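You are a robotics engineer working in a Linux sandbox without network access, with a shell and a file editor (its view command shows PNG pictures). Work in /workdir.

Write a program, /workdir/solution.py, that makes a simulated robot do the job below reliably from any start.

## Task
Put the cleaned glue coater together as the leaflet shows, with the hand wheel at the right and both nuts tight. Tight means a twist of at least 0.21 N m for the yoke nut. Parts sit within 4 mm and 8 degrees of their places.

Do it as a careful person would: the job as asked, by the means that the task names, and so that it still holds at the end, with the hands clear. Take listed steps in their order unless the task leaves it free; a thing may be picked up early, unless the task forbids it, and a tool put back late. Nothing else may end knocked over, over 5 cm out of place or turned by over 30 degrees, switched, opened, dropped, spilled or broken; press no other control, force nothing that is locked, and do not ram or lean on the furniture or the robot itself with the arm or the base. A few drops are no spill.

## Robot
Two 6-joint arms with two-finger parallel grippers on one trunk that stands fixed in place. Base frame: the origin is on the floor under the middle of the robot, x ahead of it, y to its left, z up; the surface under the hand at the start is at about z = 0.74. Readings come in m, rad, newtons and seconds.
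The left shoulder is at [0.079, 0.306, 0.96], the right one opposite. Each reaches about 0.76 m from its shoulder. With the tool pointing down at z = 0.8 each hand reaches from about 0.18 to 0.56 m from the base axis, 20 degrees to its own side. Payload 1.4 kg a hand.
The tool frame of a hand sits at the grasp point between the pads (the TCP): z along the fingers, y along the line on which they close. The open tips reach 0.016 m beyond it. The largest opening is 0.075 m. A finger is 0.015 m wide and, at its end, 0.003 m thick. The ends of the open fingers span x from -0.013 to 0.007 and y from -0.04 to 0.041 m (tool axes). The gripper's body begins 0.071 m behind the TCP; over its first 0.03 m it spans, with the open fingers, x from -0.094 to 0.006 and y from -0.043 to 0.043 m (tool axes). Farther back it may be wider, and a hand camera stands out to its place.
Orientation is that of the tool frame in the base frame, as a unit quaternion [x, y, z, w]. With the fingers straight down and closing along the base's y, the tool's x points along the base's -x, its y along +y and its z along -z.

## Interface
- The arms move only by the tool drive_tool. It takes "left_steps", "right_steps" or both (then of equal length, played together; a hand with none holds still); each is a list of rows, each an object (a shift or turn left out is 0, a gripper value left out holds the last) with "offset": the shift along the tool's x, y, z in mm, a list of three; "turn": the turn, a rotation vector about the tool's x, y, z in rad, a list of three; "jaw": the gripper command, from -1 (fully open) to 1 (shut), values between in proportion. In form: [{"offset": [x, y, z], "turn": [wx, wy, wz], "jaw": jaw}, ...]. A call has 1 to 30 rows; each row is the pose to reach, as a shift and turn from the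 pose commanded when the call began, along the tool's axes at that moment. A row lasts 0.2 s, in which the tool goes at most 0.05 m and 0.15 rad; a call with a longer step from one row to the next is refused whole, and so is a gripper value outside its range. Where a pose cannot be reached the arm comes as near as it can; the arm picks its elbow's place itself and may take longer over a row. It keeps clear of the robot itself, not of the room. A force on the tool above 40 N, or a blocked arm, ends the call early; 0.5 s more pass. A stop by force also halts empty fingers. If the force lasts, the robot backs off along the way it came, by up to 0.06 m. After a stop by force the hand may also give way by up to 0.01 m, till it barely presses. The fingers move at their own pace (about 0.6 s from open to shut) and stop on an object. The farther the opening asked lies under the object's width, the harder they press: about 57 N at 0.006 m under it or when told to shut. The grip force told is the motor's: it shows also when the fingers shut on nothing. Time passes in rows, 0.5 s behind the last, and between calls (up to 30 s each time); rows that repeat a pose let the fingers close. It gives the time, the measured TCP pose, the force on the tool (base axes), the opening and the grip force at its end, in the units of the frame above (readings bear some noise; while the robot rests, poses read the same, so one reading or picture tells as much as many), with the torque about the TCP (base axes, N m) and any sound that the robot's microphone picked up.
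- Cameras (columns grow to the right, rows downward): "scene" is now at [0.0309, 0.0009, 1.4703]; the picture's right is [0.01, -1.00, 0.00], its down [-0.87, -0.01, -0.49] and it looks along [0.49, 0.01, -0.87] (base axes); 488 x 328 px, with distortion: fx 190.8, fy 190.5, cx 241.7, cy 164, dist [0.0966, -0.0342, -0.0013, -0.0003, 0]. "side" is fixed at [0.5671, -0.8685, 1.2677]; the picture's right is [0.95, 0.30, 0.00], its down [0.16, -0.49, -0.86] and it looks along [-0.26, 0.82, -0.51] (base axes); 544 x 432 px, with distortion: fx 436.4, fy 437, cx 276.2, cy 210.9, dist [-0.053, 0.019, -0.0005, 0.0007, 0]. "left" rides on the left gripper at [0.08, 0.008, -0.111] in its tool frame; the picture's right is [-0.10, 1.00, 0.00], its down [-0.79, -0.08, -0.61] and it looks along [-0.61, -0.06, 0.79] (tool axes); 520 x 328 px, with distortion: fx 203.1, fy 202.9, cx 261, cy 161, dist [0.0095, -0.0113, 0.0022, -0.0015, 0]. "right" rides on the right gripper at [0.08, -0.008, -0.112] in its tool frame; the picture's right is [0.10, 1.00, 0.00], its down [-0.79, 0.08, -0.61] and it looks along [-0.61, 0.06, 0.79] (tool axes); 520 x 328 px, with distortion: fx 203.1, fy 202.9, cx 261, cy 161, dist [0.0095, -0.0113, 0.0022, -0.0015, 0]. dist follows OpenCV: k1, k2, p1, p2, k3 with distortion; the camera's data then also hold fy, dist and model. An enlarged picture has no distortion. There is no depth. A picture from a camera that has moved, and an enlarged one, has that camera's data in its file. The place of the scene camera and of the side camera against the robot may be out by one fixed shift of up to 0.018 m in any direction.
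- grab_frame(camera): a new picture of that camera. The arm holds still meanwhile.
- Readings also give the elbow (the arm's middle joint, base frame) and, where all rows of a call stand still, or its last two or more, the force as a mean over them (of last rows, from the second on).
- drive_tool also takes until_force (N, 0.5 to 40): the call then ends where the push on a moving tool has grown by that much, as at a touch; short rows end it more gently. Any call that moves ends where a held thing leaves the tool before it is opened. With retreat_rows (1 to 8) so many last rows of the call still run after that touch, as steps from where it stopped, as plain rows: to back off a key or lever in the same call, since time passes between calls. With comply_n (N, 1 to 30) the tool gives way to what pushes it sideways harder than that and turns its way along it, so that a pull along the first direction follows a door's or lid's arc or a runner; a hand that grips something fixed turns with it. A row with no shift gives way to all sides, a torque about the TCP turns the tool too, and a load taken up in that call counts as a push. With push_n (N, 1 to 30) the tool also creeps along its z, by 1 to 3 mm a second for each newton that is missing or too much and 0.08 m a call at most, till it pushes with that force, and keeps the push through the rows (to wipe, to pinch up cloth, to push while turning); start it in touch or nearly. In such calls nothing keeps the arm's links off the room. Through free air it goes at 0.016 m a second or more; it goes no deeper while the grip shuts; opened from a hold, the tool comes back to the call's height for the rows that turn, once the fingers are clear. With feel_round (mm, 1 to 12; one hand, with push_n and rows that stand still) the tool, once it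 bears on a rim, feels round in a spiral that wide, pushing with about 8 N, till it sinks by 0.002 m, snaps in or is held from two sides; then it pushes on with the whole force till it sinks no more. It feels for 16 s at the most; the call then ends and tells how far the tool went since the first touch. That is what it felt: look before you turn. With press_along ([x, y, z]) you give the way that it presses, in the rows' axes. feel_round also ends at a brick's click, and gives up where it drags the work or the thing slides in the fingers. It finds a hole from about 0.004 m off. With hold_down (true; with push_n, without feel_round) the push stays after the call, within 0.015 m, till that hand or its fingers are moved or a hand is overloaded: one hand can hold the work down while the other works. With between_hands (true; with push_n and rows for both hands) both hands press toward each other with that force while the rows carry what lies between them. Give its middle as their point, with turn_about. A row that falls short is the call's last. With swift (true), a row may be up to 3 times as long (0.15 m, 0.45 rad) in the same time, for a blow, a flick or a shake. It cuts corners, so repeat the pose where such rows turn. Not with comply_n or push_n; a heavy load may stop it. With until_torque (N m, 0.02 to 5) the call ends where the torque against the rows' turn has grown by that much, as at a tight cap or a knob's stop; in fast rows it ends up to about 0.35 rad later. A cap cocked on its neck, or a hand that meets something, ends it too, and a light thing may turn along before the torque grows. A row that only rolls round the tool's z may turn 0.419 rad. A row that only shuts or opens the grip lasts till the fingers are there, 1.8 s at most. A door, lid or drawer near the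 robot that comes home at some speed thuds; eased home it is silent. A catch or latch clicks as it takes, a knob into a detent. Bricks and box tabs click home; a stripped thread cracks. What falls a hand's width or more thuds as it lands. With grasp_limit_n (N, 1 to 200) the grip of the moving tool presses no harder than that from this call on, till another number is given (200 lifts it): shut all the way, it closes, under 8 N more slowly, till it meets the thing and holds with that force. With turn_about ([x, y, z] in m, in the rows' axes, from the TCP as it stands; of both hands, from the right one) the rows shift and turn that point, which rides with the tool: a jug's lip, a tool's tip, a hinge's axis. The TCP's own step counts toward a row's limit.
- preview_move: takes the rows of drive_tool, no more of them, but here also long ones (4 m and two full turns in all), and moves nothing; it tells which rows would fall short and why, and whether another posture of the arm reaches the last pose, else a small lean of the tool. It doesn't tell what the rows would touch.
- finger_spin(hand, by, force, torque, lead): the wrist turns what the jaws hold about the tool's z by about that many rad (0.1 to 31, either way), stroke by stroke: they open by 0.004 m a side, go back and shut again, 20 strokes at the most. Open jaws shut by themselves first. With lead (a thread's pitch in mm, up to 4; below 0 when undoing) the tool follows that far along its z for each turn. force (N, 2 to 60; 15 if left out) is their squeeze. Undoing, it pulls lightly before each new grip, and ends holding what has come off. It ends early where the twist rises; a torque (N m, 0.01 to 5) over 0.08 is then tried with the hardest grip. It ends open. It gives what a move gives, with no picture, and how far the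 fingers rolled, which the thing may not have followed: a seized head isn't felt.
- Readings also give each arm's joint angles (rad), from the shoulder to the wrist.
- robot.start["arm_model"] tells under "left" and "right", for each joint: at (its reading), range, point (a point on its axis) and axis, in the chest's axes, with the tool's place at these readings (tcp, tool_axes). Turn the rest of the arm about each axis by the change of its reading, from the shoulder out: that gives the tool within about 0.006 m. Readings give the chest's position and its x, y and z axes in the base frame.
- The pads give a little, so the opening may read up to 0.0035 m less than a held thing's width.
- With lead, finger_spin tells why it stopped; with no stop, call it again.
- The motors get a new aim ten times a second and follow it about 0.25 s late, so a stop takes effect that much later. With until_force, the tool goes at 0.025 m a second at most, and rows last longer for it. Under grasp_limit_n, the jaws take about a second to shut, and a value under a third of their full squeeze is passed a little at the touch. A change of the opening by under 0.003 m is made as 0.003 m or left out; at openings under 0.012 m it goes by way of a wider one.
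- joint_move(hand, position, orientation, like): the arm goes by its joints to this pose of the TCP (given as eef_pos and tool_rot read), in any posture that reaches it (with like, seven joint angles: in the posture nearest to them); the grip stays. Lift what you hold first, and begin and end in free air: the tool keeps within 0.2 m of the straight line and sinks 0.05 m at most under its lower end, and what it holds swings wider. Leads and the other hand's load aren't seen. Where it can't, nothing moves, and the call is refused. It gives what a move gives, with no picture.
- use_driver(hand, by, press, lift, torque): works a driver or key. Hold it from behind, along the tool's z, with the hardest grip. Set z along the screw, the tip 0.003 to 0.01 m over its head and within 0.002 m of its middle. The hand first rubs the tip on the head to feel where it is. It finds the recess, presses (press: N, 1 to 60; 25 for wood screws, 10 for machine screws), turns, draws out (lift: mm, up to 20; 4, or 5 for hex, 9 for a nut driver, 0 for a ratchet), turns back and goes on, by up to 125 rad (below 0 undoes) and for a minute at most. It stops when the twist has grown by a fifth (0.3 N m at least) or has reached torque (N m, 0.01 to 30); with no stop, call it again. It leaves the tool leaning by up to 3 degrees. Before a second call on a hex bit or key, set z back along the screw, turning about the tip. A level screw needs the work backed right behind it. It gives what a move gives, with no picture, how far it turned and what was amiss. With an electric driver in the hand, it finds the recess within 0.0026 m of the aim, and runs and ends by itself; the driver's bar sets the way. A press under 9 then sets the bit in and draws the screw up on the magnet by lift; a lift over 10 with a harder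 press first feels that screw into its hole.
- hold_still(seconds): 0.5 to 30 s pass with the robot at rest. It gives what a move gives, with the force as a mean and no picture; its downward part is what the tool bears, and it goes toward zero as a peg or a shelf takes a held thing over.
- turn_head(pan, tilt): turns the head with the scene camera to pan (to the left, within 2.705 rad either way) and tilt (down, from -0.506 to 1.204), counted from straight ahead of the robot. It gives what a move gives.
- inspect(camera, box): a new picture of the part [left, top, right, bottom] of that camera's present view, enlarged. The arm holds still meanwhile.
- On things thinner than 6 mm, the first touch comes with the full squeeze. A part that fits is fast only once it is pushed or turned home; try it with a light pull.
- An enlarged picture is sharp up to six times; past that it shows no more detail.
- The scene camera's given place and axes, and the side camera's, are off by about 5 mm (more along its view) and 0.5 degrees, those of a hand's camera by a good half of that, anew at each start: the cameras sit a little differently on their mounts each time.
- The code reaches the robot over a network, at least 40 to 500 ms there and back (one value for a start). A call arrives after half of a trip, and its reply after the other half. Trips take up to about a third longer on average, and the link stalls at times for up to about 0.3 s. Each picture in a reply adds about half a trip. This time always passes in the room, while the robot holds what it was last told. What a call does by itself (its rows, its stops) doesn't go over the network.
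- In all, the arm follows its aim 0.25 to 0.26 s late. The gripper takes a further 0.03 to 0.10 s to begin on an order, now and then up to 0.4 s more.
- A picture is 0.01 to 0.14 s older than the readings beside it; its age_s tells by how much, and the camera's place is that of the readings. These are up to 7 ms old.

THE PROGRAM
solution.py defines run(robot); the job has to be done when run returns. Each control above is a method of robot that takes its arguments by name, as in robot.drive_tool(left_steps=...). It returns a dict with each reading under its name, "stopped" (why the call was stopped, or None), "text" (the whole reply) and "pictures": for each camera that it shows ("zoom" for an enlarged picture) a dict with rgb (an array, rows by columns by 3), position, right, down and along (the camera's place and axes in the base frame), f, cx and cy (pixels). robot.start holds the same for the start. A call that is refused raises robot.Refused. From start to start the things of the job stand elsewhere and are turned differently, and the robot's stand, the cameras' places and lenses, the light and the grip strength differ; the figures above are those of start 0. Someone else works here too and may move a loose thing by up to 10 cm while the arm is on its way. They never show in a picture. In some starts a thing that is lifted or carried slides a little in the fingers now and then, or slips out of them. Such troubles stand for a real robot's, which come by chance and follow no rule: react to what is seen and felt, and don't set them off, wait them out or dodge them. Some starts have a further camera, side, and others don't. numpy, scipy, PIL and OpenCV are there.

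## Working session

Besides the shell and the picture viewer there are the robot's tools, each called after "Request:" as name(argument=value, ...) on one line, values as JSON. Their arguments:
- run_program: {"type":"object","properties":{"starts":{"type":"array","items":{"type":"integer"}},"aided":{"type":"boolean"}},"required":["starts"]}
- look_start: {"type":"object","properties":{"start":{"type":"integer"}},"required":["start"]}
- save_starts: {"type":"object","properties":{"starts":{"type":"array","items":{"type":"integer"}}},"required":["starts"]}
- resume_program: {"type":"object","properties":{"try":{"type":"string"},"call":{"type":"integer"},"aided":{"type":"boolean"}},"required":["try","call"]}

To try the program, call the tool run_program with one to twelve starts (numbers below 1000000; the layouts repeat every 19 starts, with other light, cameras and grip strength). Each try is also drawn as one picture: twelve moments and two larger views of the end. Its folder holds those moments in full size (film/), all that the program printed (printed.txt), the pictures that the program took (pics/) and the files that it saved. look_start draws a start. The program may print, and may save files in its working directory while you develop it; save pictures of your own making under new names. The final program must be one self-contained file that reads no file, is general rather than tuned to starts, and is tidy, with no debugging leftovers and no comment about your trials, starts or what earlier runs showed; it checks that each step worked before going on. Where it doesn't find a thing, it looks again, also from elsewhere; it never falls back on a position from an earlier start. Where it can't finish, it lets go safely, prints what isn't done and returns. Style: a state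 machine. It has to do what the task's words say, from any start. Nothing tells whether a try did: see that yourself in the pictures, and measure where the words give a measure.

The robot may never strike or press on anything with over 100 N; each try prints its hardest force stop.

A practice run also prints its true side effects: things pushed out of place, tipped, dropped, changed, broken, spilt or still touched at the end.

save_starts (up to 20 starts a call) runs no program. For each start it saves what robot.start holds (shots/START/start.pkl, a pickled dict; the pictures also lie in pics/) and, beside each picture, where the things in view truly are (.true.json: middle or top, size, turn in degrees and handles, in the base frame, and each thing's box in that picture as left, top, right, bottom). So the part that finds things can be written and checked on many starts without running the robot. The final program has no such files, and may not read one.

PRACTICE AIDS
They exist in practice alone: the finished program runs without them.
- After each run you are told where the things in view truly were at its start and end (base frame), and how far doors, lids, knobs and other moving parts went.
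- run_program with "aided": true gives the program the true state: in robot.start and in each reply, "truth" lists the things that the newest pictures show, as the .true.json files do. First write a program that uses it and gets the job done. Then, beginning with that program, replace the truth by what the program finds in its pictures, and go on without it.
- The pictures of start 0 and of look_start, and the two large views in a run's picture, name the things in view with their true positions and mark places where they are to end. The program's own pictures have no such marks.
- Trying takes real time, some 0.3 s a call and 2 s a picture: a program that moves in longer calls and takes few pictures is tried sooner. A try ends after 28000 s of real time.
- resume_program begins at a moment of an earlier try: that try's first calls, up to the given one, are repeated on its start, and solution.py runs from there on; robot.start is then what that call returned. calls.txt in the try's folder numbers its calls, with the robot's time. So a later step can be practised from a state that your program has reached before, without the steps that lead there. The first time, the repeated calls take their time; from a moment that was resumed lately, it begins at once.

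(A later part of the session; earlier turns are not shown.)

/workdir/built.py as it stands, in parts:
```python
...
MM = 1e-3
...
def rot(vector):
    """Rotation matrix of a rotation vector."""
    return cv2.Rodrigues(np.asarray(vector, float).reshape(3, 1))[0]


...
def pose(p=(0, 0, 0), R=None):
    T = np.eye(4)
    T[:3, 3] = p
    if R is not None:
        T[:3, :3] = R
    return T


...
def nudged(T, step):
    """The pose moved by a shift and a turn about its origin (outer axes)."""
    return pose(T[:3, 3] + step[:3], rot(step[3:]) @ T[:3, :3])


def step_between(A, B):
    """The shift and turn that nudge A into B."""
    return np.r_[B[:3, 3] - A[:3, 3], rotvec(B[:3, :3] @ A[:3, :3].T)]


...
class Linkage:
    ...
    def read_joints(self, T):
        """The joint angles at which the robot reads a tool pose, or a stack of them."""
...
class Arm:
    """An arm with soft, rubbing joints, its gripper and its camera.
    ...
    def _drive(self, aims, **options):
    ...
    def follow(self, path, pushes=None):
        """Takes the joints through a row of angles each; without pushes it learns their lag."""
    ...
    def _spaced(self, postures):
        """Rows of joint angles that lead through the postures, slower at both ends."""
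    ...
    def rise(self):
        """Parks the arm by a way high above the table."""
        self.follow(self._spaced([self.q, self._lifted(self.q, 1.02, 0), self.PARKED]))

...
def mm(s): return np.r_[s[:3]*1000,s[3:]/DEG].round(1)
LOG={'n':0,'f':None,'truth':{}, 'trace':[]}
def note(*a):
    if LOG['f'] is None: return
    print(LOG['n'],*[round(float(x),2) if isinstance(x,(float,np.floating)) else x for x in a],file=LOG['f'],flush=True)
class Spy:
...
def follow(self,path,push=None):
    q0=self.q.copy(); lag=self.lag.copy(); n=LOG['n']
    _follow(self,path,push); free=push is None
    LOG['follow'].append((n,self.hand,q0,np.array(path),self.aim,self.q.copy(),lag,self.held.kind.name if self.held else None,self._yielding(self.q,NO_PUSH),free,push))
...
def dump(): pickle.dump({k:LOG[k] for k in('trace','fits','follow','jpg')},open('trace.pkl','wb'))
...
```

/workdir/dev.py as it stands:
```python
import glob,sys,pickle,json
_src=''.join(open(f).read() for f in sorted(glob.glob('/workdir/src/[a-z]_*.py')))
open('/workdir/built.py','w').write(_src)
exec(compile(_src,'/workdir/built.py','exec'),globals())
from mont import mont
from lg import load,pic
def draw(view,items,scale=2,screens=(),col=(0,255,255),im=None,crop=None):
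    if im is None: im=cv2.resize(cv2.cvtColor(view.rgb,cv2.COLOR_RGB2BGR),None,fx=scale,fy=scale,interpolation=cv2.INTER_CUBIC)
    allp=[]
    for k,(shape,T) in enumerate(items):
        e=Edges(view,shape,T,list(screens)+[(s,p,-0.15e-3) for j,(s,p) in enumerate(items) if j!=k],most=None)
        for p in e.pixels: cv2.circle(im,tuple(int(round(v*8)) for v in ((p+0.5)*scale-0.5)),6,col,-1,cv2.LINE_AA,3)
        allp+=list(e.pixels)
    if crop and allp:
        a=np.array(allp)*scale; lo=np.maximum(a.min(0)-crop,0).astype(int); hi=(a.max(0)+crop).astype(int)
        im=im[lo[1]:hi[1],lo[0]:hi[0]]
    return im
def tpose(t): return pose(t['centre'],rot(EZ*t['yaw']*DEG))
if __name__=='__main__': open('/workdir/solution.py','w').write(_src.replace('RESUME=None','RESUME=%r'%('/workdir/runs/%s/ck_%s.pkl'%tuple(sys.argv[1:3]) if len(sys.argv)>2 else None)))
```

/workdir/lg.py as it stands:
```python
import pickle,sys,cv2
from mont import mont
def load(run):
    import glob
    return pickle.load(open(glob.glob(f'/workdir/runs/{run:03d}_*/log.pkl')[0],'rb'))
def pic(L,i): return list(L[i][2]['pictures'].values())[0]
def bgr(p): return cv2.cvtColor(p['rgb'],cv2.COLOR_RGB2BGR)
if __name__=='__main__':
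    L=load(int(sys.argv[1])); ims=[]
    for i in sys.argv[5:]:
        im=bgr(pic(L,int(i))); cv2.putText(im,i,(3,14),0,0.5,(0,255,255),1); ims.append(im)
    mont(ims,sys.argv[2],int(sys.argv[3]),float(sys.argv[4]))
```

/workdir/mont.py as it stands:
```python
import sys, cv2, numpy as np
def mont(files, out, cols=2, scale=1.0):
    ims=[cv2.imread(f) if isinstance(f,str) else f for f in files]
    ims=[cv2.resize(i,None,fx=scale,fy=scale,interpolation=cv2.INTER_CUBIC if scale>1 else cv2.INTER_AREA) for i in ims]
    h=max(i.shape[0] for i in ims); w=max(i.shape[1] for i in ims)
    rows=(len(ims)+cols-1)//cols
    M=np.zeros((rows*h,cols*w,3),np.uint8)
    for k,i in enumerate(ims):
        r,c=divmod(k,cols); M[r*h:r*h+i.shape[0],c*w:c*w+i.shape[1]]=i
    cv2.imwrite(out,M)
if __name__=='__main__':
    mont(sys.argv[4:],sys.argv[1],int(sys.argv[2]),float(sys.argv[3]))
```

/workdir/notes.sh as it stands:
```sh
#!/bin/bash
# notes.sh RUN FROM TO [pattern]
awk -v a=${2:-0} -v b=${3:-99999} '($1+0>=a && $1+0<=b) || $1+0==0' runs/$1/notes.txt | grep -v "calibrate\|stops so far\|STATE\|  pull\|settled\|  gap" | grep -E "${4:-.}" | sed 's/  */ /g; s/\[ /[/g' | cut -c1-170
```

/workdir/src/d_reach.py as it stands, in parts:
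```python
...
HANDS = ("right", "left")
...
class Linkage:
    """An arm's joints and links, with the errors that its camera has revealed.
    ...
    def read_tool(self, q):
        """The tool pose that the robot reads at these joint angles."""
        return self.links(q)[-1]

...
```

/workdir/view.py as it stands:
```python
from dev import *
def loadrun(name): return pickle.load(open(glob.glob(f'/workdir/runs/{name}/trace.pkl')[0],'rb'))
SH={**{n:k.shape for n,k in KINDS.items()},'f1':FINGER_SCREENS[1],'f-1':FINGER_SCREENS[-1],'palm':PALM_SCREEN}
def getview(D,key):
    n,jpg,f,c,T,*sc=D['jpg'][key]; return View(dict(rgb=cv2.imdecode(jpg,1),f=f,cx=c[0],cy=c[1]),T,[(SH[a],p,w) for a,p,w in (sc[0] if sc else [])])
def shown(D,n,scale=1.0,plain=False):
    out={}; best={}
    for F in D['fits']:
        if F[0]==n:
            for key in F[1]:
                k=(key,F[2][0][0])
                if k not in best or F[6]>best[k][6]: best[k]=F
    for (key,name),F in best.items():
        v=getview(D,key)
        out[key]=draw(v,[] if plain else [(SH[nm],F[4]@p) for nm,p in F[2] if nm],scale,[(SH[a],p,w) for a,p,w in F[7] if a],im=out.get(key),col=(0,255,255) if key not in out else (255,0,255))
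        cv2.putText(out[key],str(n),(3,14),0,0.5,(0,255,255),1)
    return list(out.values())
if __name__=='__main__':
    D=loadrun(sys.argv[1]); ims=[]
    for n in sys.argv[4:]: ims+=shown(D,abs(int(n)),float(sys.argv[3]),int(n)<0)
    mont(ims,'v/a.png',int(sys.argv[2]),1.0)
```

```bash
cd /workdir; sed -n 1,94p src/d_reach.py; cat > fol.py <<'E'
from view import *
D=loadrun(sys.argv[1]); a,b=int(sys.argv[2]),int(sys.argv[3])
L={h:Linkage(h) for h in HANDS}
for n,hand,q0,path,aim,q,lag,held,y,free,push in D['follow']:
    if a<=n<=b: print(n,hand,len(path),held,'free' if free else 'push','end',L[hand].read_tool(q)[:3,3],'miss',mm(step_between(L[hand].read_tool(path[-1]),L[hand].read_tool(q))),'dq',((q-path[-1])*1000).round(0))
for k,(name,kw,r) in enumerate(D['trace']):
    if a<=k+1<=b+1 and name not in('inspect','grab_frame'):
        h='left' if 'left_steps' in kw or kw.get('hand')=='left' else 'right'
        print(k+1,name,h,len(kw.get(h+'_steps',[])),np.round(r[h+'_eef_pos'],3),np.round(r[h+'_force'],0),np.round(r[h+'_joint angles'],2),r[h+'_finger_gap'],r['stopped'])
        if len(sys.argv)>4: print(r['text'][:int(sys.argv[4])])
E
OMP_NUM_THREADS=1 python3 fol.py 025_start21 166 167 200;  OMP_NUM_THREADS=1 python3 fol.py 025_start21 615 615 200; OMP_NUM_THREADS=1 python3 fol.py 025_start27 980 982;OMP_NUM_THREADS=1 python3 view.py 025_start11 2 1 397; cp v/a.png v/b.png; OMP_NUM_THREADS=1 python3 view.py 025_start18 2 1 424; cp v/a.png v/c.png; OMP_NUM_THREADS=1 python3 view.py 025_start27 2 1 980; python3 -c "
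import cv2,numpy as np
cv2.imwrite('/workdir/v/a.png',np.vstack([cv2.imread('/workdir/v/%s.png'%c) for c in 'bca']))"
```

```text
# ---------------------------------------------------------------- the arms' reach

HANDS = ("right", "left")
LIMITS = np.array([(-2.583, 3.019), (-1.536, 2.059), (0.035, 3.054), (-1.536, 1.536), (0.035, 3.107),
                   (-2.059, 2.059)])
UPPER_ARM, FOREARM, CRANK, WRIST = 0.264, np.hypot(0.245, 0.06), np.arctan2(0.06, 0.245), 0.074
TO_WRIST = np.array([-0.044, 0, -0.1663])
FLANGE = turn(EY, np.pi / 2) @ pose(-TO_WRIST)


class Linkage:
    """An arm's joints and links, with the errors that its camera has revealed.

    error holds everywhere; drift is the motion that makes up for what is left of
    it near the posture from which the frame was last seen.
    """

    SPREAD = np.r_[[12 * MM] * 3, [1.5 * DEG] * 3, [1.8 * DEG] * 6,
                   np.array([0.06, 0.1, 0.4, 1.2]) * DEG, [1.5 * MM] * 3, [0.35 * DEG] * 3]

    def __init__(self, hand):
        self.side = 1.0 if hand == "right" else -1.0
        self.shoulder = np.array([0.06, -0.3 * self.side, 0.96])
        self.error = np.zeros(len(self.SPREAD))
        self.drift = np.eye(4)
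        self.sightings = []

    def links(self, q):
        s, q = self.side, np.moveaxis(q, -1, 0)
        steps = (hinge(self.shoulder, 2, s * q[0]), hinge(0.02 * EX, 1, q[1]),
                 hinge(UPPER_ARM * EZ, 1, q[2] - np.pi / 2), hinge((0.245, 0, 0.06), 1, q[3]),
                 hinge(WRIST * EX, 2, s * (np.pi / 2 - q[4])), hinge(0 * EX, 0, s * q[5]), FLANGE)
        return list(itertools.accumulate(steps, np.matmul))

    def read_tool(self, q):
        """The tool pose that the robot reads at these joint angles."""
        return self.links(q)[-1]

    def read_joints(self, T):
        """The joint angles at which the robot reads a tool pose, or a stack of them."""
        R = T[..., :3, :3]
        x, y, z = np.moveaxis(T[..., :3, 3] + R @ TO_WRIST - self.shoulder, -1, 0)
        bearing = np.arctan2(y, x)
        c, s = np.cos(bearing)[..., None], np.sin(bearing)[..., None]
        out, across = c * R[..., 0, :] + s * R[..., 1, :], c * R[..., 1, :] - s * R[..., 0, :]
        pitch = np.arctan2(-R[..., 2, 2], out[..., 2])
        u, v = np.hypot(x, y) - 0.02 - WRIST * np.cos(pitch), z + WRIST * np.sin(pitch)
        bend = (u * u + v * v - UPPER_ARM ** 2 - FOREARM ** 2) / (2 * UPPER_ARM * FOREARM)
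        bend = np.where(bend < 1, np.arccos(np.clip(bend, -1, 1)), 1 - bend)
        lift = np.arctan2(u, v) - np.arctan2(FOREARM * np.sin(bend), UPPER_ARM + FOREARM * np.cos(bend))
        return np.stack([self.side * bearing, lift, bend + CRANK, pitch - lift - bend - CRANK + np.pi / 2,
                         np.pi / 2 - self.side * np.arcsin(np.clip(across[..., 2], -1, 1)),
                         self.side * np.arctan2(across[..., 0], across[..., 1])], -1)

    @staticmethod
    def _slip(q, error):
        """How far the links stand from their readings: offsets, and sag under their weight."""
        fore = q[..., 1] + q[..., 2] - np.pi / 2
        hand = fore + q[..., 3]
        wrist = (1.1 + 0.5 * np.sin(q[..., 4])) * np.cos(hand)
        elbow = 5.3 * np.cos(fore - CRANK) + wrist
        loads = np.stack([0 * hand, 8.6 * np.sin(q[..., 1]) + elbow - 7.5, elbow - 5.8, wrist - 0.6,
                          0.5 * np.sin(hand) * np.cos(q[..., 4]), 0 * hand], -1)
        return error[6:12] + loads * np.r_[0, error[12:16], 0]

    def _ends(self, error):
        base = shifted(about(self.shoulder, rot(error[3:6])), error[:3])
        return self.drift @ base, nudged(np.eye(4), error[16:])

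    def tool(self, q, error=None):
        """Where the tool truly is at these joint readings."""
        error = self.error if error is None else error
        base, tip = self._ends(error)
        return base @ self.read_tool(q + self._slip(q, error)) @ tip

    def joints(self, T):
        """The joint readings that truly bring the tool to a pose, or to a stack of them."""
        base, tip = self._ends(self.error)
        q = self.read_joints(inv(base) @ T @ inv(tip))
        return q - self._slip(q - self.error[6:12], self.error)

    @staticmethod
    def slack(q):
        """How far joint angles stay from the limits and from a straight elbow (rad)."""
        room = np.minimum(q - LIMITS[:, 0], LIMITS[:, 1] - q).min(-1)
        return np.minimum(room, (q[..., 2] - CRANK - 0.12) / 2)

    def jacobian(self, q, point):
        """Motion of a point on the tool, and the tool's turn, for each joint's turn."""
        links, s = self.links(q), self.side
        axes = [T[:3, :3] @ a for T, a in zip(links, (s * EZ, EY, EY, EY, -s * EZ, s * EX))]
        return np.array([np.r_[np.cross(a, point - T[:3, 3]), a] for a, T in zip(axes, links)]).T
167 right 1 None push end [ 0.453 -0.104  0.837] miss [ 0.2 -0.3  0.4 -0.1 -0.   0. ] dq [ 0.  0. -2.  2.  2. -0.]
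166 drive_tool right 30 [ 0.452 -0.104  0.836] [0. 0. 1.] [0.38 0.98 0.   0.97 1.26 1.51 0.67] 0.0337 None
clock: 391.1
left_eef_pos: [0.1963, 0.5435, 1.043]
left_tool_rot: [-0.486, 0.835, 0.13, 0.223]
left_force: [0.5, 0.9, -0.1]
left_moment: [0.0, 0.0, 0.06]
left_finger_gap: 0.0645
left_grasp_force: 0.0

167 drive_tool right 1 [ 0.453 -0.104  0.836] [-0. -0.  0.] [0.38 0.98 0.   0.97 1.26 1.51 0.67] 0.0337 None
clock: 392.0
left_eef_pos: [0.1963, 0.5435, 1.043]
left_tool_rot: [-0.486, 0.835, 0.13, 0.223]
left_force: [0.2, -0.1, -1.3]
left_mean force: [-0.06, -0.05, -0.03]
left_moment: [0.03, 0.01, 0.03]
left
168 drive_tool right 2 [ 0.453 -0.104  0.837] [ 0. -1. -1.] [0.38 0.98 0.   0.97 1.26 1.51 0.67] 0.0337 None
clock: 393.2
left_eef_pos: [0.1962, 0.5435, 1.043]
left_tool_rot: [-0.486, 0.835, 0.13, 0.223]
left_force: [0.8, -0.1, -0.5]
left_moment: [0.02, 0.0, 0.04]
left_finger_gap: 0.0645
left_grasp_force: 0.
615 right 1 sleeve push end [0.4   0.113 0.916] miss [ 0.  -0.1  0.  -0.1  0.   0.1] dq [ 0.  0.  0. -0.  0. -2.]
615 drive_tool right 25 [0.4   0.113 0.916] [1. 2. 1.] [0.98 0.9  0.   0.82 1.07 2.09 0.89] 0.0132 None
clock: 1203.6
left_eef_pos: [0.1943, 0.5375, 1.0456]
left_tool_rot: [-0.483, 0.836, 0.129, 0.228]
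left_force: [0.6, 0.3, 0.2]
left_moment: [0.01, -0.01, 0.01]
left_finger_gap: 0.0493
left_grasp_force:
616 drive_tool right 2 [0.399 0.113 0.916] [2. 1. 0.] [0.98 0.9  0.   0.82 1.07 2.09 0.89] 0.0132 None
clock: 1204.6
left_eef_pos: [0.1943, 0.5375, 1.0456]
left_tool_rot: [-0.483, 0.836, 0.129, 0.228]
left_force: [-0.1, -0.2, -0.2]
left_moment: [0.0, 0.03, 0.03]
left_finger_gap: 0.0493
left_grasp_force
980 right 6 None free end [ 0.556 -0.     0.916] miss [ 1.6 -1.3 -1.5  0.2 -0.  -0.1] dq [-4.  1.  5. -9. -3. -1.]
982 right 1 None push end [0.574 0.001 0.942] miss [ 2.6  0.8  5.6  0.2 -0.9  0.2] dq [  0.   9. -35.  13.   2.  -5.]
981 drive_tool right 7 [ 0.556 -0.     0.916] [-3. -2. -1.] [0.53 0.86 0.   0.95 0.7  1.55 0.06] 0.0456 None
982 drive_tool right 9 [ 0.571 -0.     0.937] [-2. -0.  2.] [ 0.46  1.03  0.    0.55  1.    1.16 -0.73] 0.0458 None
983 drive_tool right 2 [0.574 0.    0.942] [-3. -2. -1.] [ 0.46  1.04  0.    0.51  1.01  1.16 -0.73] 0.0456 None
```

View /workdir/v/a.png

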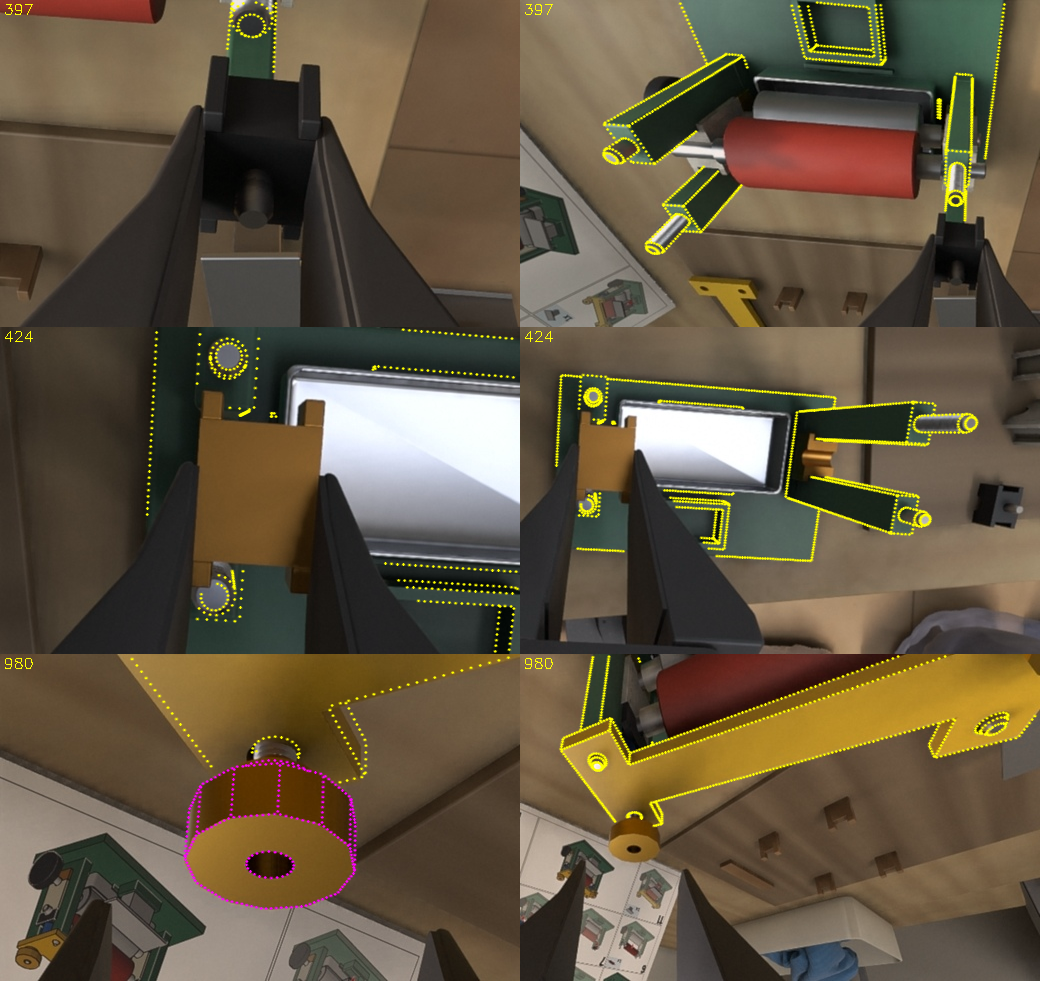

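```bash
cd /workdir; OMP_NUM_THREADS=1 python3 - <<'E'
from view import *
def show(run,n,h):
    D=loadrun(run); L=Linkage(h)
    name,kw,r=D['trace'][n-1]
    print(run,n,[l for l in r['text'].split('\n') if not l.startswith(('left','truth','right_','chest','head'))][:6])
    prev=[f for f in D['follow'] if f[0]<n and f[1]==h][-1]
    T0=L.read_tool(prev[4]); print('aim before',prev[0],prev[4],T0[:3,3])
    for row in kw[h+'_steps'][::3]+kw[h+'_steps'][-1:]:
        T=T0@pose(np.array(row['offset'])*MM,rot(np.array(row['turn']))); print('   ',T[:3,3],L.read_joints(T))
    print('got',np.round(r[h+'_eef_pos'],3),np.delete(r[h+'_joint angles'],2))
show('025_start21',166,'right'); show('025_start21',615,'right'); show('025_start27',982,'right')
E
```

```text
025_start21 166 ['clock: 391.1', "right joints allow a turn about the tool's z of: [1.396, -2.793]"]
aim before 160 [0.78  0.486 1.559 1.064 1.921 1.781] [ 0.36  -0.026  0.891]
    [ 0.364 -0.023  0.911] [0.774 0.451 1.53  1.084 1.909 1.758]
    [ 0.347 -0.037  0.927] [0.78  0.361 1.594 1.118 1.909 1.779]
    [ 0.323 -0.067  0.917] [0.739 0.288 1.723 1.109 1.86  1.659]
    [ 0.343 -0.081  0.918] [0.625 0.404 1.565 1.195 1.751 1.351]
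    [ 0.364 -0.1    0.919] [0.511 0.52  1.407 1.281 1.643 1.043]
    [ 0.387 -0.124  0.92 ] [0.397 0.637 1.248 1.368 1.535 0.736]
    [ 0.425 -0.117  0.918] [0.368 0.781 1.006 1.424 1.499 0.657]
    [ 0.466 -0.099  0.915] [0.374 0.941 0.722 1.466 1.498 0.662]
    [ 0.483 -0.09   0.898] [0.378 1.006 0.662 1.422 1.498 0.666]
    [ 0.455 -0.1    0.837] [0.379 0.999 0.934 1.279 1.498 0.668]
    [ 0.449 -0.103  0.827] [0.38  0.998 0.983 1.254 1.498 0.668]
got [ 0.452 -0.104  0.836] [0.377 0.979 0.972 1.264 1.506 0.67 ]
025_start21 615 ['clock: 1203.6', "right joints allow a turn about the tool's z of: [1.047, -2.967]"]
aim before 612 [0.168 0.585 1.836 0.235 1.97  0.566] [ 0.511 -0.267  0.809]
    [ 0.512 -0.266  0.809] [0.171 0.59  1.832 0.235 1.973 0.566]
    [ 0.515 -0.266  0.856] [0.166 0.51  1.743 0.404 1.96  0.554]
    [ 0.506 -0.268  0.931] [0.173 0.39  1.61  0.657 1.985 0.575]
    [ 0.516 -0.186  0.917] [0.346 0.544 1.423 0.764 2.01  0.646]
    [ 0.509 -0.1    0.92 ] [0.518 0.652 1.236 0.871 2.036 0.718]
    [ 0.483 -0.016  0.921] [0.69  0.76  1.049 0.977 2.062 0.789]
    [0.439 0.062 0.919] [0.863 0.868 0.862 1.084 2.088 0.86 ]
    [0.402 0.11  0.925] [0.978 0.888 0.813 1.087 2.105 0.909]
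    [0.402 0.11  0.916] [0.979 0.883 0.857 1.048 2.105 0.909]
    [0.402 0.11  0.916] [0.979 0.883 0.857 1.048 2.105 0.909]
got [0.4   0.113 0.916] [0.981 0.901 0.82  1.073 2.087 0.894]
025_start27 982 ['clock: 2019.6', "right joints allow a turn about the tool's z of: [0.175, -1.222]"]
aim before 980 [0.537 0.883 0.919 0.695 1.549 0.068] [0.56  0.005 0.911]
    [ 0.555 -0.001  0.909] [0.53  0.883 0.916 0.731 1.539 0.047]
    [ 0.556 -0.005  0.908] [ 0.492  0.924  0.839  0.809  1.326 -0.333]
    [ 0.556 -0.008  0.905] [ 0.461  1.089  0.516  1.091  1.148 -0.74 ]
    [ 0.556 -0.008  0.905] [ 0.461  1.089  0.516  1.091  1.148 -0.74 ]
got [ 0.571 -0.     0.937] [ 0.463  1.028  0.548  0.998  1.157 -0.728]
```

```bash
cd /workdir; ./notes.sh 025_start27 1000 1060; ./notes.sh 025_start27 1060 1400 "follow frame|STROKES|TRUE|spot" | head -30; OMP_NUM_THREADS=1 python3 fol.py 025_start27 1003 1019 | cut -c1-170; grep -n "def plan_strokes" -A48 src/e_plan.py
```

```text
1000 follow frame 0.67 [-1.8 -1.9 -0.7 -0.2 0.2 -0.2]
1000 STROKES 0 12 30.22
1003 frame 0.85 [0.9 -1. -0.1 0.5 0.2 -0.5]
1003 nut 0.62 7.83
1007 turn 11 0.23 7.83 [8. 13. 21.9 2.2 -4.2 2.2]
1011 turn 11 0.17 7.54 [3.5 12.4 12.8 2.4 -2.4 1.9]
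1015 turn 11 0.17 7.26 [7.6 11.8 20.5 2. -3.8 2.2]
1018 frame 0.79 [8.3 5.4 3.2 -0.4 0. 0. ]
1018 nut 0.49 7.03
1019 TROUBLE something is in the right arm's way
1037 follow frame 0.68 [-1.8 -1.9 -0.6 -0.2 0.2 -0.2]
1037 STROKES 0 12 30.22
1040 frame 0.85 [0.8 -1.2 -0.1 0.4 0.3 -0.5]
1040 nut 0.52 6.82
1044 turn 11 0.23 6.82 [13.2 15.1 29.5 3.2 -5.6 2. ]
1048 turn 11 0.25 6.54 [9.6 15. 23.5 3.4 -4.1 2.1]
1052 turn 11 0.27 6.25 [8. 13.2 26.5 2.8 -4.2 2.3]
1055 frame 0.73 [8. 6.1 3.2 -0.2 -0. 0.1]
1055 nut 0.45 5.88
1056 TROUBLE something is in the right arm's way
1075 follow frame 0.67 [-1.8 -1.9 -0.7 -0.2 0.2 -0.2]
1075 STROKES 0 12 30.22
1112 follow frame 0.67 [-1.7 -1.9 -0.7 -0.2 0.2 -0.2]
1112 STROKES 0 12 30.22
1150 follow frame 0.67 [-1.7 -1.9 -0.8 -0.2 0.2 -0.2]
1150 STROKES 0 12 30.22
1188 follow frame 0.67 [-1.7 -1.9 -0.8 -0.2 0.2 -0.2]
1188 STROKES 0 12 30.22
1226 follow frame 0.67 [-1.7 -1.9 -0.7 -0.2 0.2 -0.2]
1226 STROKES 0 12 30.22
1256 follow frame 0.66 [-1.7 -1.9 -0.7 -0.2 0.2 -0.2]
1256 STROKES 0 12 30.22
1286 follow frame 0.67 [-1.7 -1.9 -0.7 -0.2 0.2 -0.2]
1286 STROKES 0 12 30.22
1316 follow frame 0.67 [-1.7 -1.9 -0.7 -0.2 0.2 -0.2]
1316 STROKES 0 12 30.22
1351 follow frame 0.0 [-1.4 1.9 -0. -0. 0. -0.9]
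1351 spot frame 0.66 [0.484 -0.201 0.741] 118.01
1351 STROKES 0 21 10.0
1003 right 6 None free end [ 0.555 -0.     0.921] miss [-1.1  1.1  3.2 -0.1 -0.2  0.3] dq [ 3. -4. -4.  6.  2. -3.]
1004 right 8 None free end [ 0.559 -0.01   0.915] miss [ 1.1 -1.6  0.3  0.3 -0.1 -0.3] dq [ -4.  -6.  12. -10.  -3.   2.]
1006 right 11 None push end [0.564 0.015 0.939] miss [ 7.7 12.4 24.5  2.1 -4.4  2. ] dq [ 11. -43.  18. -70.   1. -29.]
1008 right 13 None free end [ 0.557 -0.009  0.91 ] miss [-0.8 -0.9 -4.9 -0.3  0.5 -0.2] dq [-0.  3. 10. -4.  2.  2.]
1010 right 11 None push end [0.56  0.015 0.929] miss [ 3.3 12.2 14.8  2.4 -2.6  1.8] dq [  9. -38.  36. -64. -19. -17.]
1012 right 13 None free end [ 0.558 -0.008  0.915] miss [-0.   0.3  0.7  0.3 -0.3  0.1] dq [ -0. -13.  25. -20.  -3.   0.]
1014 right 11 None push end [0.564 0.014 0.937] miss [ 7.3 11.2 22.9  1.9 -4.   2. ] dq [  9. -38.  11. -61.  -3. -31.]
1019 right 1 None push end [0.58  0.005 0.955] miss [ 2.1  0.8 12.1  1.2 -1.5  0.3] dq [ -3. -32.  28. -28. -10.  -2.]
1004 drive_tool right 7 [ 0.555 -0.001  0.921] [-3. -1. -0.] [0.55 0.86 0.   0.93 0.72 1.62 0.18] 0.0456 None
1005 drive_tool right 9 [ 0.558 -0.009  0.915] [-4. -0. -1.] [ 0.46  0.98  0.    0.71  0.94  1.21 -0.59] 0.0456 None
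1006 drive_tool right 3 [ 0.561 -0.01   0.915] [-4. -1.  0.] [ 0.46  0.98  0.    0.71  0.93  1.21 -0.6 ] 0.0289 None
1007 drive_tool right 14 [0.564 0.016 0.939] [-3.  0.  3.] [0.61 1.02 0.   0.55 1.   1.94 0.8 ] 0.0289 None
1008 drive_tool right 3 [0.553 0.006 0.91 ] [-2. -2.  0.] [0.61 1.06 0.   0.56 1.06 1.94 0.83] 0.046 None
1009 drive_tool right 14 [ 0.557 -0.009  0.91 ] [-4. -2. -1.] [ 0.47  0.99  0.    0.71  0.94  1.21 -0.59] 0.046 None
1010 drive_tool right 3 [ 0.56  -0.011  0.911] [-3. -1.  0.] [ 0.46  0.99  0.    0.7   0.94  1.22 -0.6 ] 0.0274 None
1011 drive_tool right 14 [0.56  0.015 0.929] [-2. -1.  2.] [0.61 1.02 0.   0.57 1.   1.92 0.82] 0.0272 None
1012 drive_tool right 3 [0.551 0.006 0.912] [-2. -2. -1.] [0.61 1.05 0.   0.55 1.07 1.93 0.83] 0.0462 None
1013 drive_tool right 14 [ 0.558 -0.008  0.915] [-4. -2. -1.] [ 0.47  0.97  0.    0.72  0.92  1.21 -0.59] 0.0462 None
1014 drive_tool right 3 [ 0.562 -0.009  0.917] [-0.  0.  0.] [ 0.47  0.98  0.    0.7   0.93  1.21 -0.6 ] 0.0268 None
1015 drive_tool right 14 [0.564 0.014 0.937] [-2. -0.  4.] [0.61 1.02 0.   0.55 1.   1.93 0.8 ] 0.0268 None
1016 drive_tool right 3 [0.551 0.005 0.909] [-4. -2. -1.] [0.61 1.07 0.   0.54 1.08 1.94 0.83] 0.0458 None
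1019 drive_tool right 15 [0.578 0.004 0.943] [-2. -2.  3.] [ 0.47  1.05  0.    0.49  0.99  1.21 -0.59] 0.0456 None
1020 drive_tool right 2 [0.58  0.004 0.954] [-18. -10.  -0.] [ 0.47  1.02  0.    0.52  0.96  1.2  -0.59] 0.0456 None
321:def plan_strokes(bench, linkages, seat):
322-    """The arm and the row of tool poses, turning clockwise about a nut's stud, that make the best stroke."""
323-    cloud, angles = bench.cloud([seat.thing]), np.arange(2 * np.pi, -2 * np.pi, -STROKE_STEP)
324-    spins, best, merit = bench.frame.T @ seat.at @ hinge(3 * MM * EZ, 2, angles), None, 0.0
325-    for tilt, (arm, linkage) in itertools.product(np.arange(-20, 51, 10) * DEG, enumerate(linkages)):
326-        tools = spins @ turn(EY, np.pi - tilt) @ pose((1.5 * MM, 0, -10 * MM - 2 * MM * abs(np.sin(tilt))))
327-        q = linkage.joints(tools)
328-        good = np.minimum(linkage.slack(q), linkage.slack(linkage.joints(backed(tools, 40 * MM)))) > 0.07
329-        if good.any():
330-            good[good] = bench.clearance(linkage, tools[good], STROKE_OPENING, cloud)[0] > 1.5 * MM
331-        good[1:] &= np.abs(np.diff(q, axis=0)).max(1) < 0.3
332-        for first, last in np.flatnonzero(np.diff(np.r_[0, good, 0])).reshape(-1, 2):
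333-            count = min(last - first, 21)
334-            worth = (count - 3) * np.cos(tilt) ** 4
335-            if worth > merit:
336-                start = (first + last - count) // 2
337-                best, merit = (arm, tools[start:start + count]), worth
338-    return best
```

View /workdir/runs/025_start27/film.png

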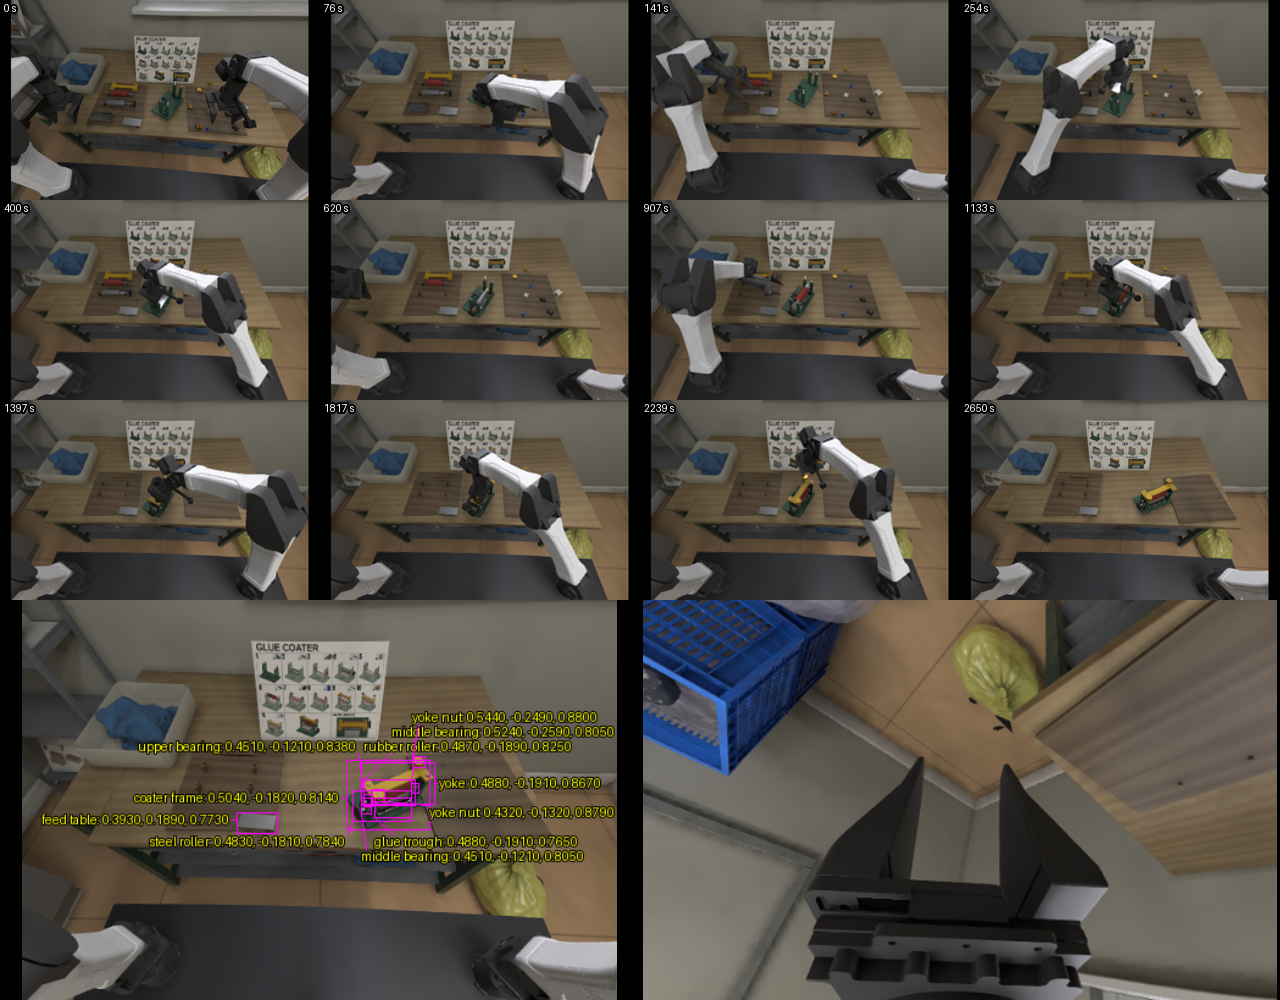

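```bash
cd /workdir; ls runs/025_start27/film | head -30; OMP_NUM_THREADS=1 python3 view.py 025_start27 2 1 1018 1055; cp v/a.png v/b.png; python3 -c "
import cv2,numpy as np,glob
f=sorted(glob.glob('/workdir/runs/025_start27/film/*'))
im=cv2.imread(f[10]); print(f[10],im.shape)
h,w=im.shape[:2]
c=cv2.resize(im[int(h*.1):int(h*.6),int(w*.35):int(w*.85)],(1040,654),interpolation=cv2.INTER_CUBIC)
cv2.imwrite('/workdir/v/a.png',np.vstack([cv2.imread('/workdir/v/b.png'),c]))"; OMP_NUM_THREADS=1 python3 - <<'E'
from view import *
D=loadrun('025_start27')
for n in (981,982,983,1006,1007,1008,1018,1019,1020,1329,1330):
    name,kw,r=D['trace'][n-1]
    if name=='drive_tool': print(n,r['clock'],len(kw['right_steps']),r['right_force'],r['right_moment'],r['right_elbow'],[l for l in r['text'].split('\n') if not l.startswith(('left','truth','right_','chest','head','clock'))][:6])
E
```

```text
00_0s.png
01_76s.png
02_141s.png
03_254s.png
04_400s.png
05_620s.png
06_907s.png
07_1133s.png
08_1397s.png
09_1817s.png
10_2239s.png
11_2650s.png
/workdir/runs/025_start27/film/10_2239s.png (400, 640, 3)
981 2017.0 7 [-2.6, -2.0, -0.9] [0.0, 0.04, -0.01] [0.2491, -0.188, 1.1331] ["right joints allow a turn about the tool's z of: [1.92, -2.094]"]
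982 2019.6 9 [-1.8, -0.5, 1.7] [0.02, 0.06, -0.07] [0.2802, -0.1901, 1.0961] ["right joints allow a turn about the tool's z of: [0.175, -1.222]"]
983 2020.7 2 [-2.6, -2.3, -0.6] [-0.01, -0.03, 0.02] [0.2811, -0.1901, 1.0951] ["right joints allow a turn about the tool's z of: [0.175, -1.222]"]
1006 2052.7 3 [-4.1, -1.2, 0.2] [0.02, -0.08, -0.04] [0.2741, -0.194, 1.108] ["right joints allow a turn about the tool's z of: [2.618, -1.396]"]
1007 2056.3 14 [-3.1, 0.2, 3.1] [-0.6, 0.16, 0.06] [0.2609, -0.1602, 1.0979] ["right joints allow a turn about the tool's z of: [1.222, -0.175]"]
1008 2058.0 3 [-1.9, -1.5, 0.0] [0.02, -0.03, 0.04] [0.265, -0.1581, 1.0899] ["right joints allow a turn about the tool's z of: [1.222, -0.175]"]
1019 2083.8 15 [-2.2, -2.0, 2.6] [0.03, 0.08, -0.03] [0.2821, -0.1871, 1.0911] ["right joints allow a turn about the tool's z of: [0.0, -1.396]"]
1020 2085.0 2 [-18.2, -10.0, -0.2] [0.06, 0.22, -0.05] [0.279, -0.19, 1.098] ["right joints allow a turn about the tool's z of: [0.0, -1.396]"]
1329 2590.7 14 [-7.2, -2.0, 17.0] [-0.39, 0.19, 0.08] [0.268, -0.154, 1.081] ["right joints allow a turn about the tool's z of: [1.222, 0.0]"]
1330 2591.6 3 [-26.1, -15.8, 4.7] [-0.56, 0.19, -0.1] [0.266, -0.151, 1.0819] ["right joints allow a turn about the tool's z of: [1.222, 0.0]", 'stops so far: 1', 'stopped in row 1 (right hand): the arm was blocked (hand on something outside); the commanded pose is now the measured one']
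```

View /workdir/v/a.png

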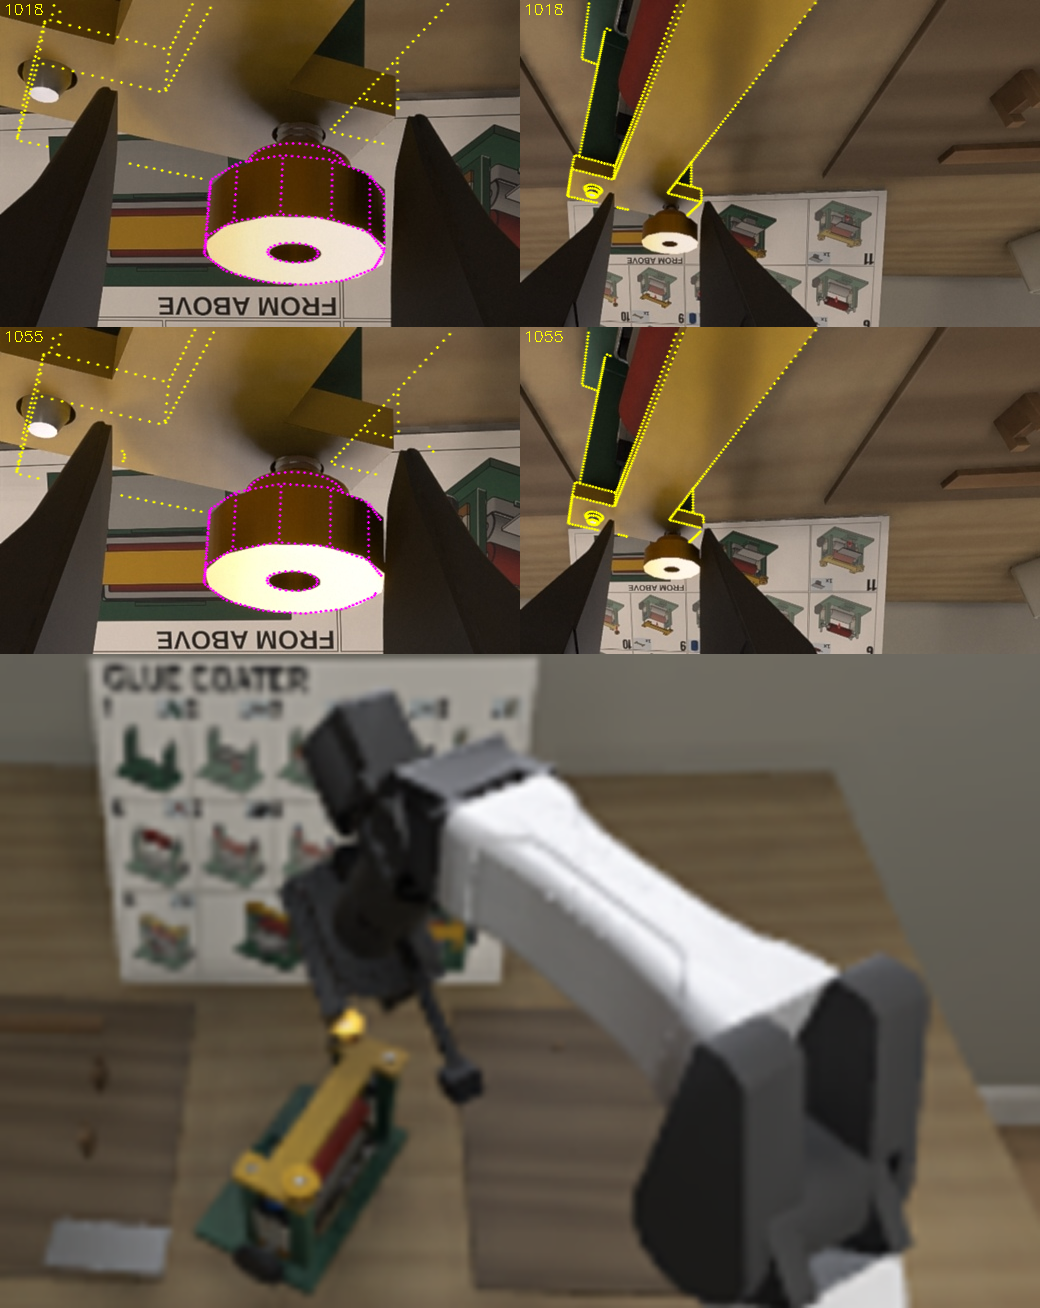

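```bash
cd /workdir; cat > src/y_exp.py <<'E'
def run(robot):
    LOG['f']=open('notes.txt','w'); robot=Spy(robot)
    arm=Arm(robot,'right'); Arm(robot,'left').rise()
    L=arm.linkage
    def show(tag): note(tag,'aim',arm.aim,'dq',((arm.q-arm.aim)*1000).round(0),mm(step_between(L.read_tool(arm.aim),L.read_tool(arm.q))))
    def still():
        arm._drive([arm.aim]*3); show('   still')
    up=np.array([-0.5,-0.35,0,0.35,0,0])
    mid=np.array([0.53,0.883,0.916,0.731,1.539,0.047])+up
    arm.follow(arm._spaced([arm.q,mid])); show('mid')
    for end in ([0.461,1.089,0.516,1.091,1.148,-0.74],[0.47,1.03,0.62,1.0,1.18,-0.68],[0.61,1.08,0.53,1.07,1.94,0.83],[0.46,1.15,0.40,1.15,1.148,-0.74]):
        end=np.array(end)+up
        A,B=L.read_tool(mid),L.read_tool(end)
        for n in (8,20):
            path=L.read_joints(np.array([nudged(A,step_between(A,B)*(k+1)/n) for k in range(n)]))
            arm._drive(list(path)+[path[-1]]); show('end %d'%n); still(); still()
            arm._drive(list(path[::-1])+[mid,mid]); show('mid')
    dump()
E
OMP_NUM_THREADS=1 python3 dev.py
```

```text
(no output)
```

Request:
run_program(starts=[27], aided=true)

```text
start 27: the program ran to its end; ended at 95 s after 36 calls; force stops 0; side effects: none; picture: runs/026_start27/film.png
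truly, at the start (base frame, m): coater frame middle [0.559, -0.006, 0.814], turned 150.0 degrees; glue trough middle [0.43, 0.38, 0.76], turned -90.0 degrees; feed table middle [0.393, 0.189, 0.773], turned 86.0 degrees; steel roller middle [0.526, 0.304, 0.777], turned -90.0 degrees; rubber roller middle [0.606, 0.315, 0.777], turned -90.0 degrees; yoke middle [0.68, 0.305, 0.761], turned -90.0 degrees; lower bearing middle [0.409, -0.183, 0.757], turned -167.0 degrees; middle bearing middle [0.563, -0.468, 0.75], turned -102.0 degrees; upper bearing middle [0.421, -0.383, 0.761], turned 135.0 degrees; spring sleeve middle [0.401, -0.231, 0.759], turned -88.0 degrees; lower bearing middle [0.545, -0.149, 0.757], turned 67.0 degrees; middle bearing middle [0.517, -0.258, 0.77], turned -113.0 degrees; upper bearing middle [0.506, -0.363, 0.761], turned 174.0 degrees; spring sleeve middle [0.609, -0.312, 0.759], turned 89.0 degrees; yoke nut middle [0.687, -0.215, 0.757], turned -64.0 degrees; yoke nut middle [0.768, -0.301, 0.748], turned -73.0 degrees
truly, at the end (base frame, m): coater frame middle [0.559, -0.006, 0.814], turned 150.0 degrees; glue trough middle [0.43, 0.38, 0.76], turned -90.0 degrees; feed table middle [0.393, 0.189, 0.773], turned 86.0 degrees; steel roller middle [0.526, 0.304, 0.777], turned -90.0 degrees; rubber roller middle [0.606, 0.315, 0.777], turned -90.0 degrees; yoke middle [0.68, 0.305, 0.761], turned -90.0 degrees; lower bearing middle [0.409, -0.183, 0.757], turned -167.0 degrees; middle bearing middle [0.563, -0.468, 0.75], turned -102.0 degrees; upper bearing middle [0.421, -0.383, 0.761], turned 135.0 degrees; spring sleeve middle [0.401, -0.231, 0.759], turned -88.0 degrees; lower bearing middle [0.545, -0.149, 0.757], turned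 67.0 degrees; middle bearing middle [0.517, -0.258, 0.77], turned -113.0 degrees; upper bearing middle [0.506, -0.363, 0.761], turned 174.0 degrees; spring sleeve middle [0.609, -0.312, 0.759], turned 89.0 degrees; yoke nut middle [0.687, -0.215, 0.757], turned -64.0 degrees; yoke nut middle [0.768, -0.301, 0.748], turned -73.0 degrees
```

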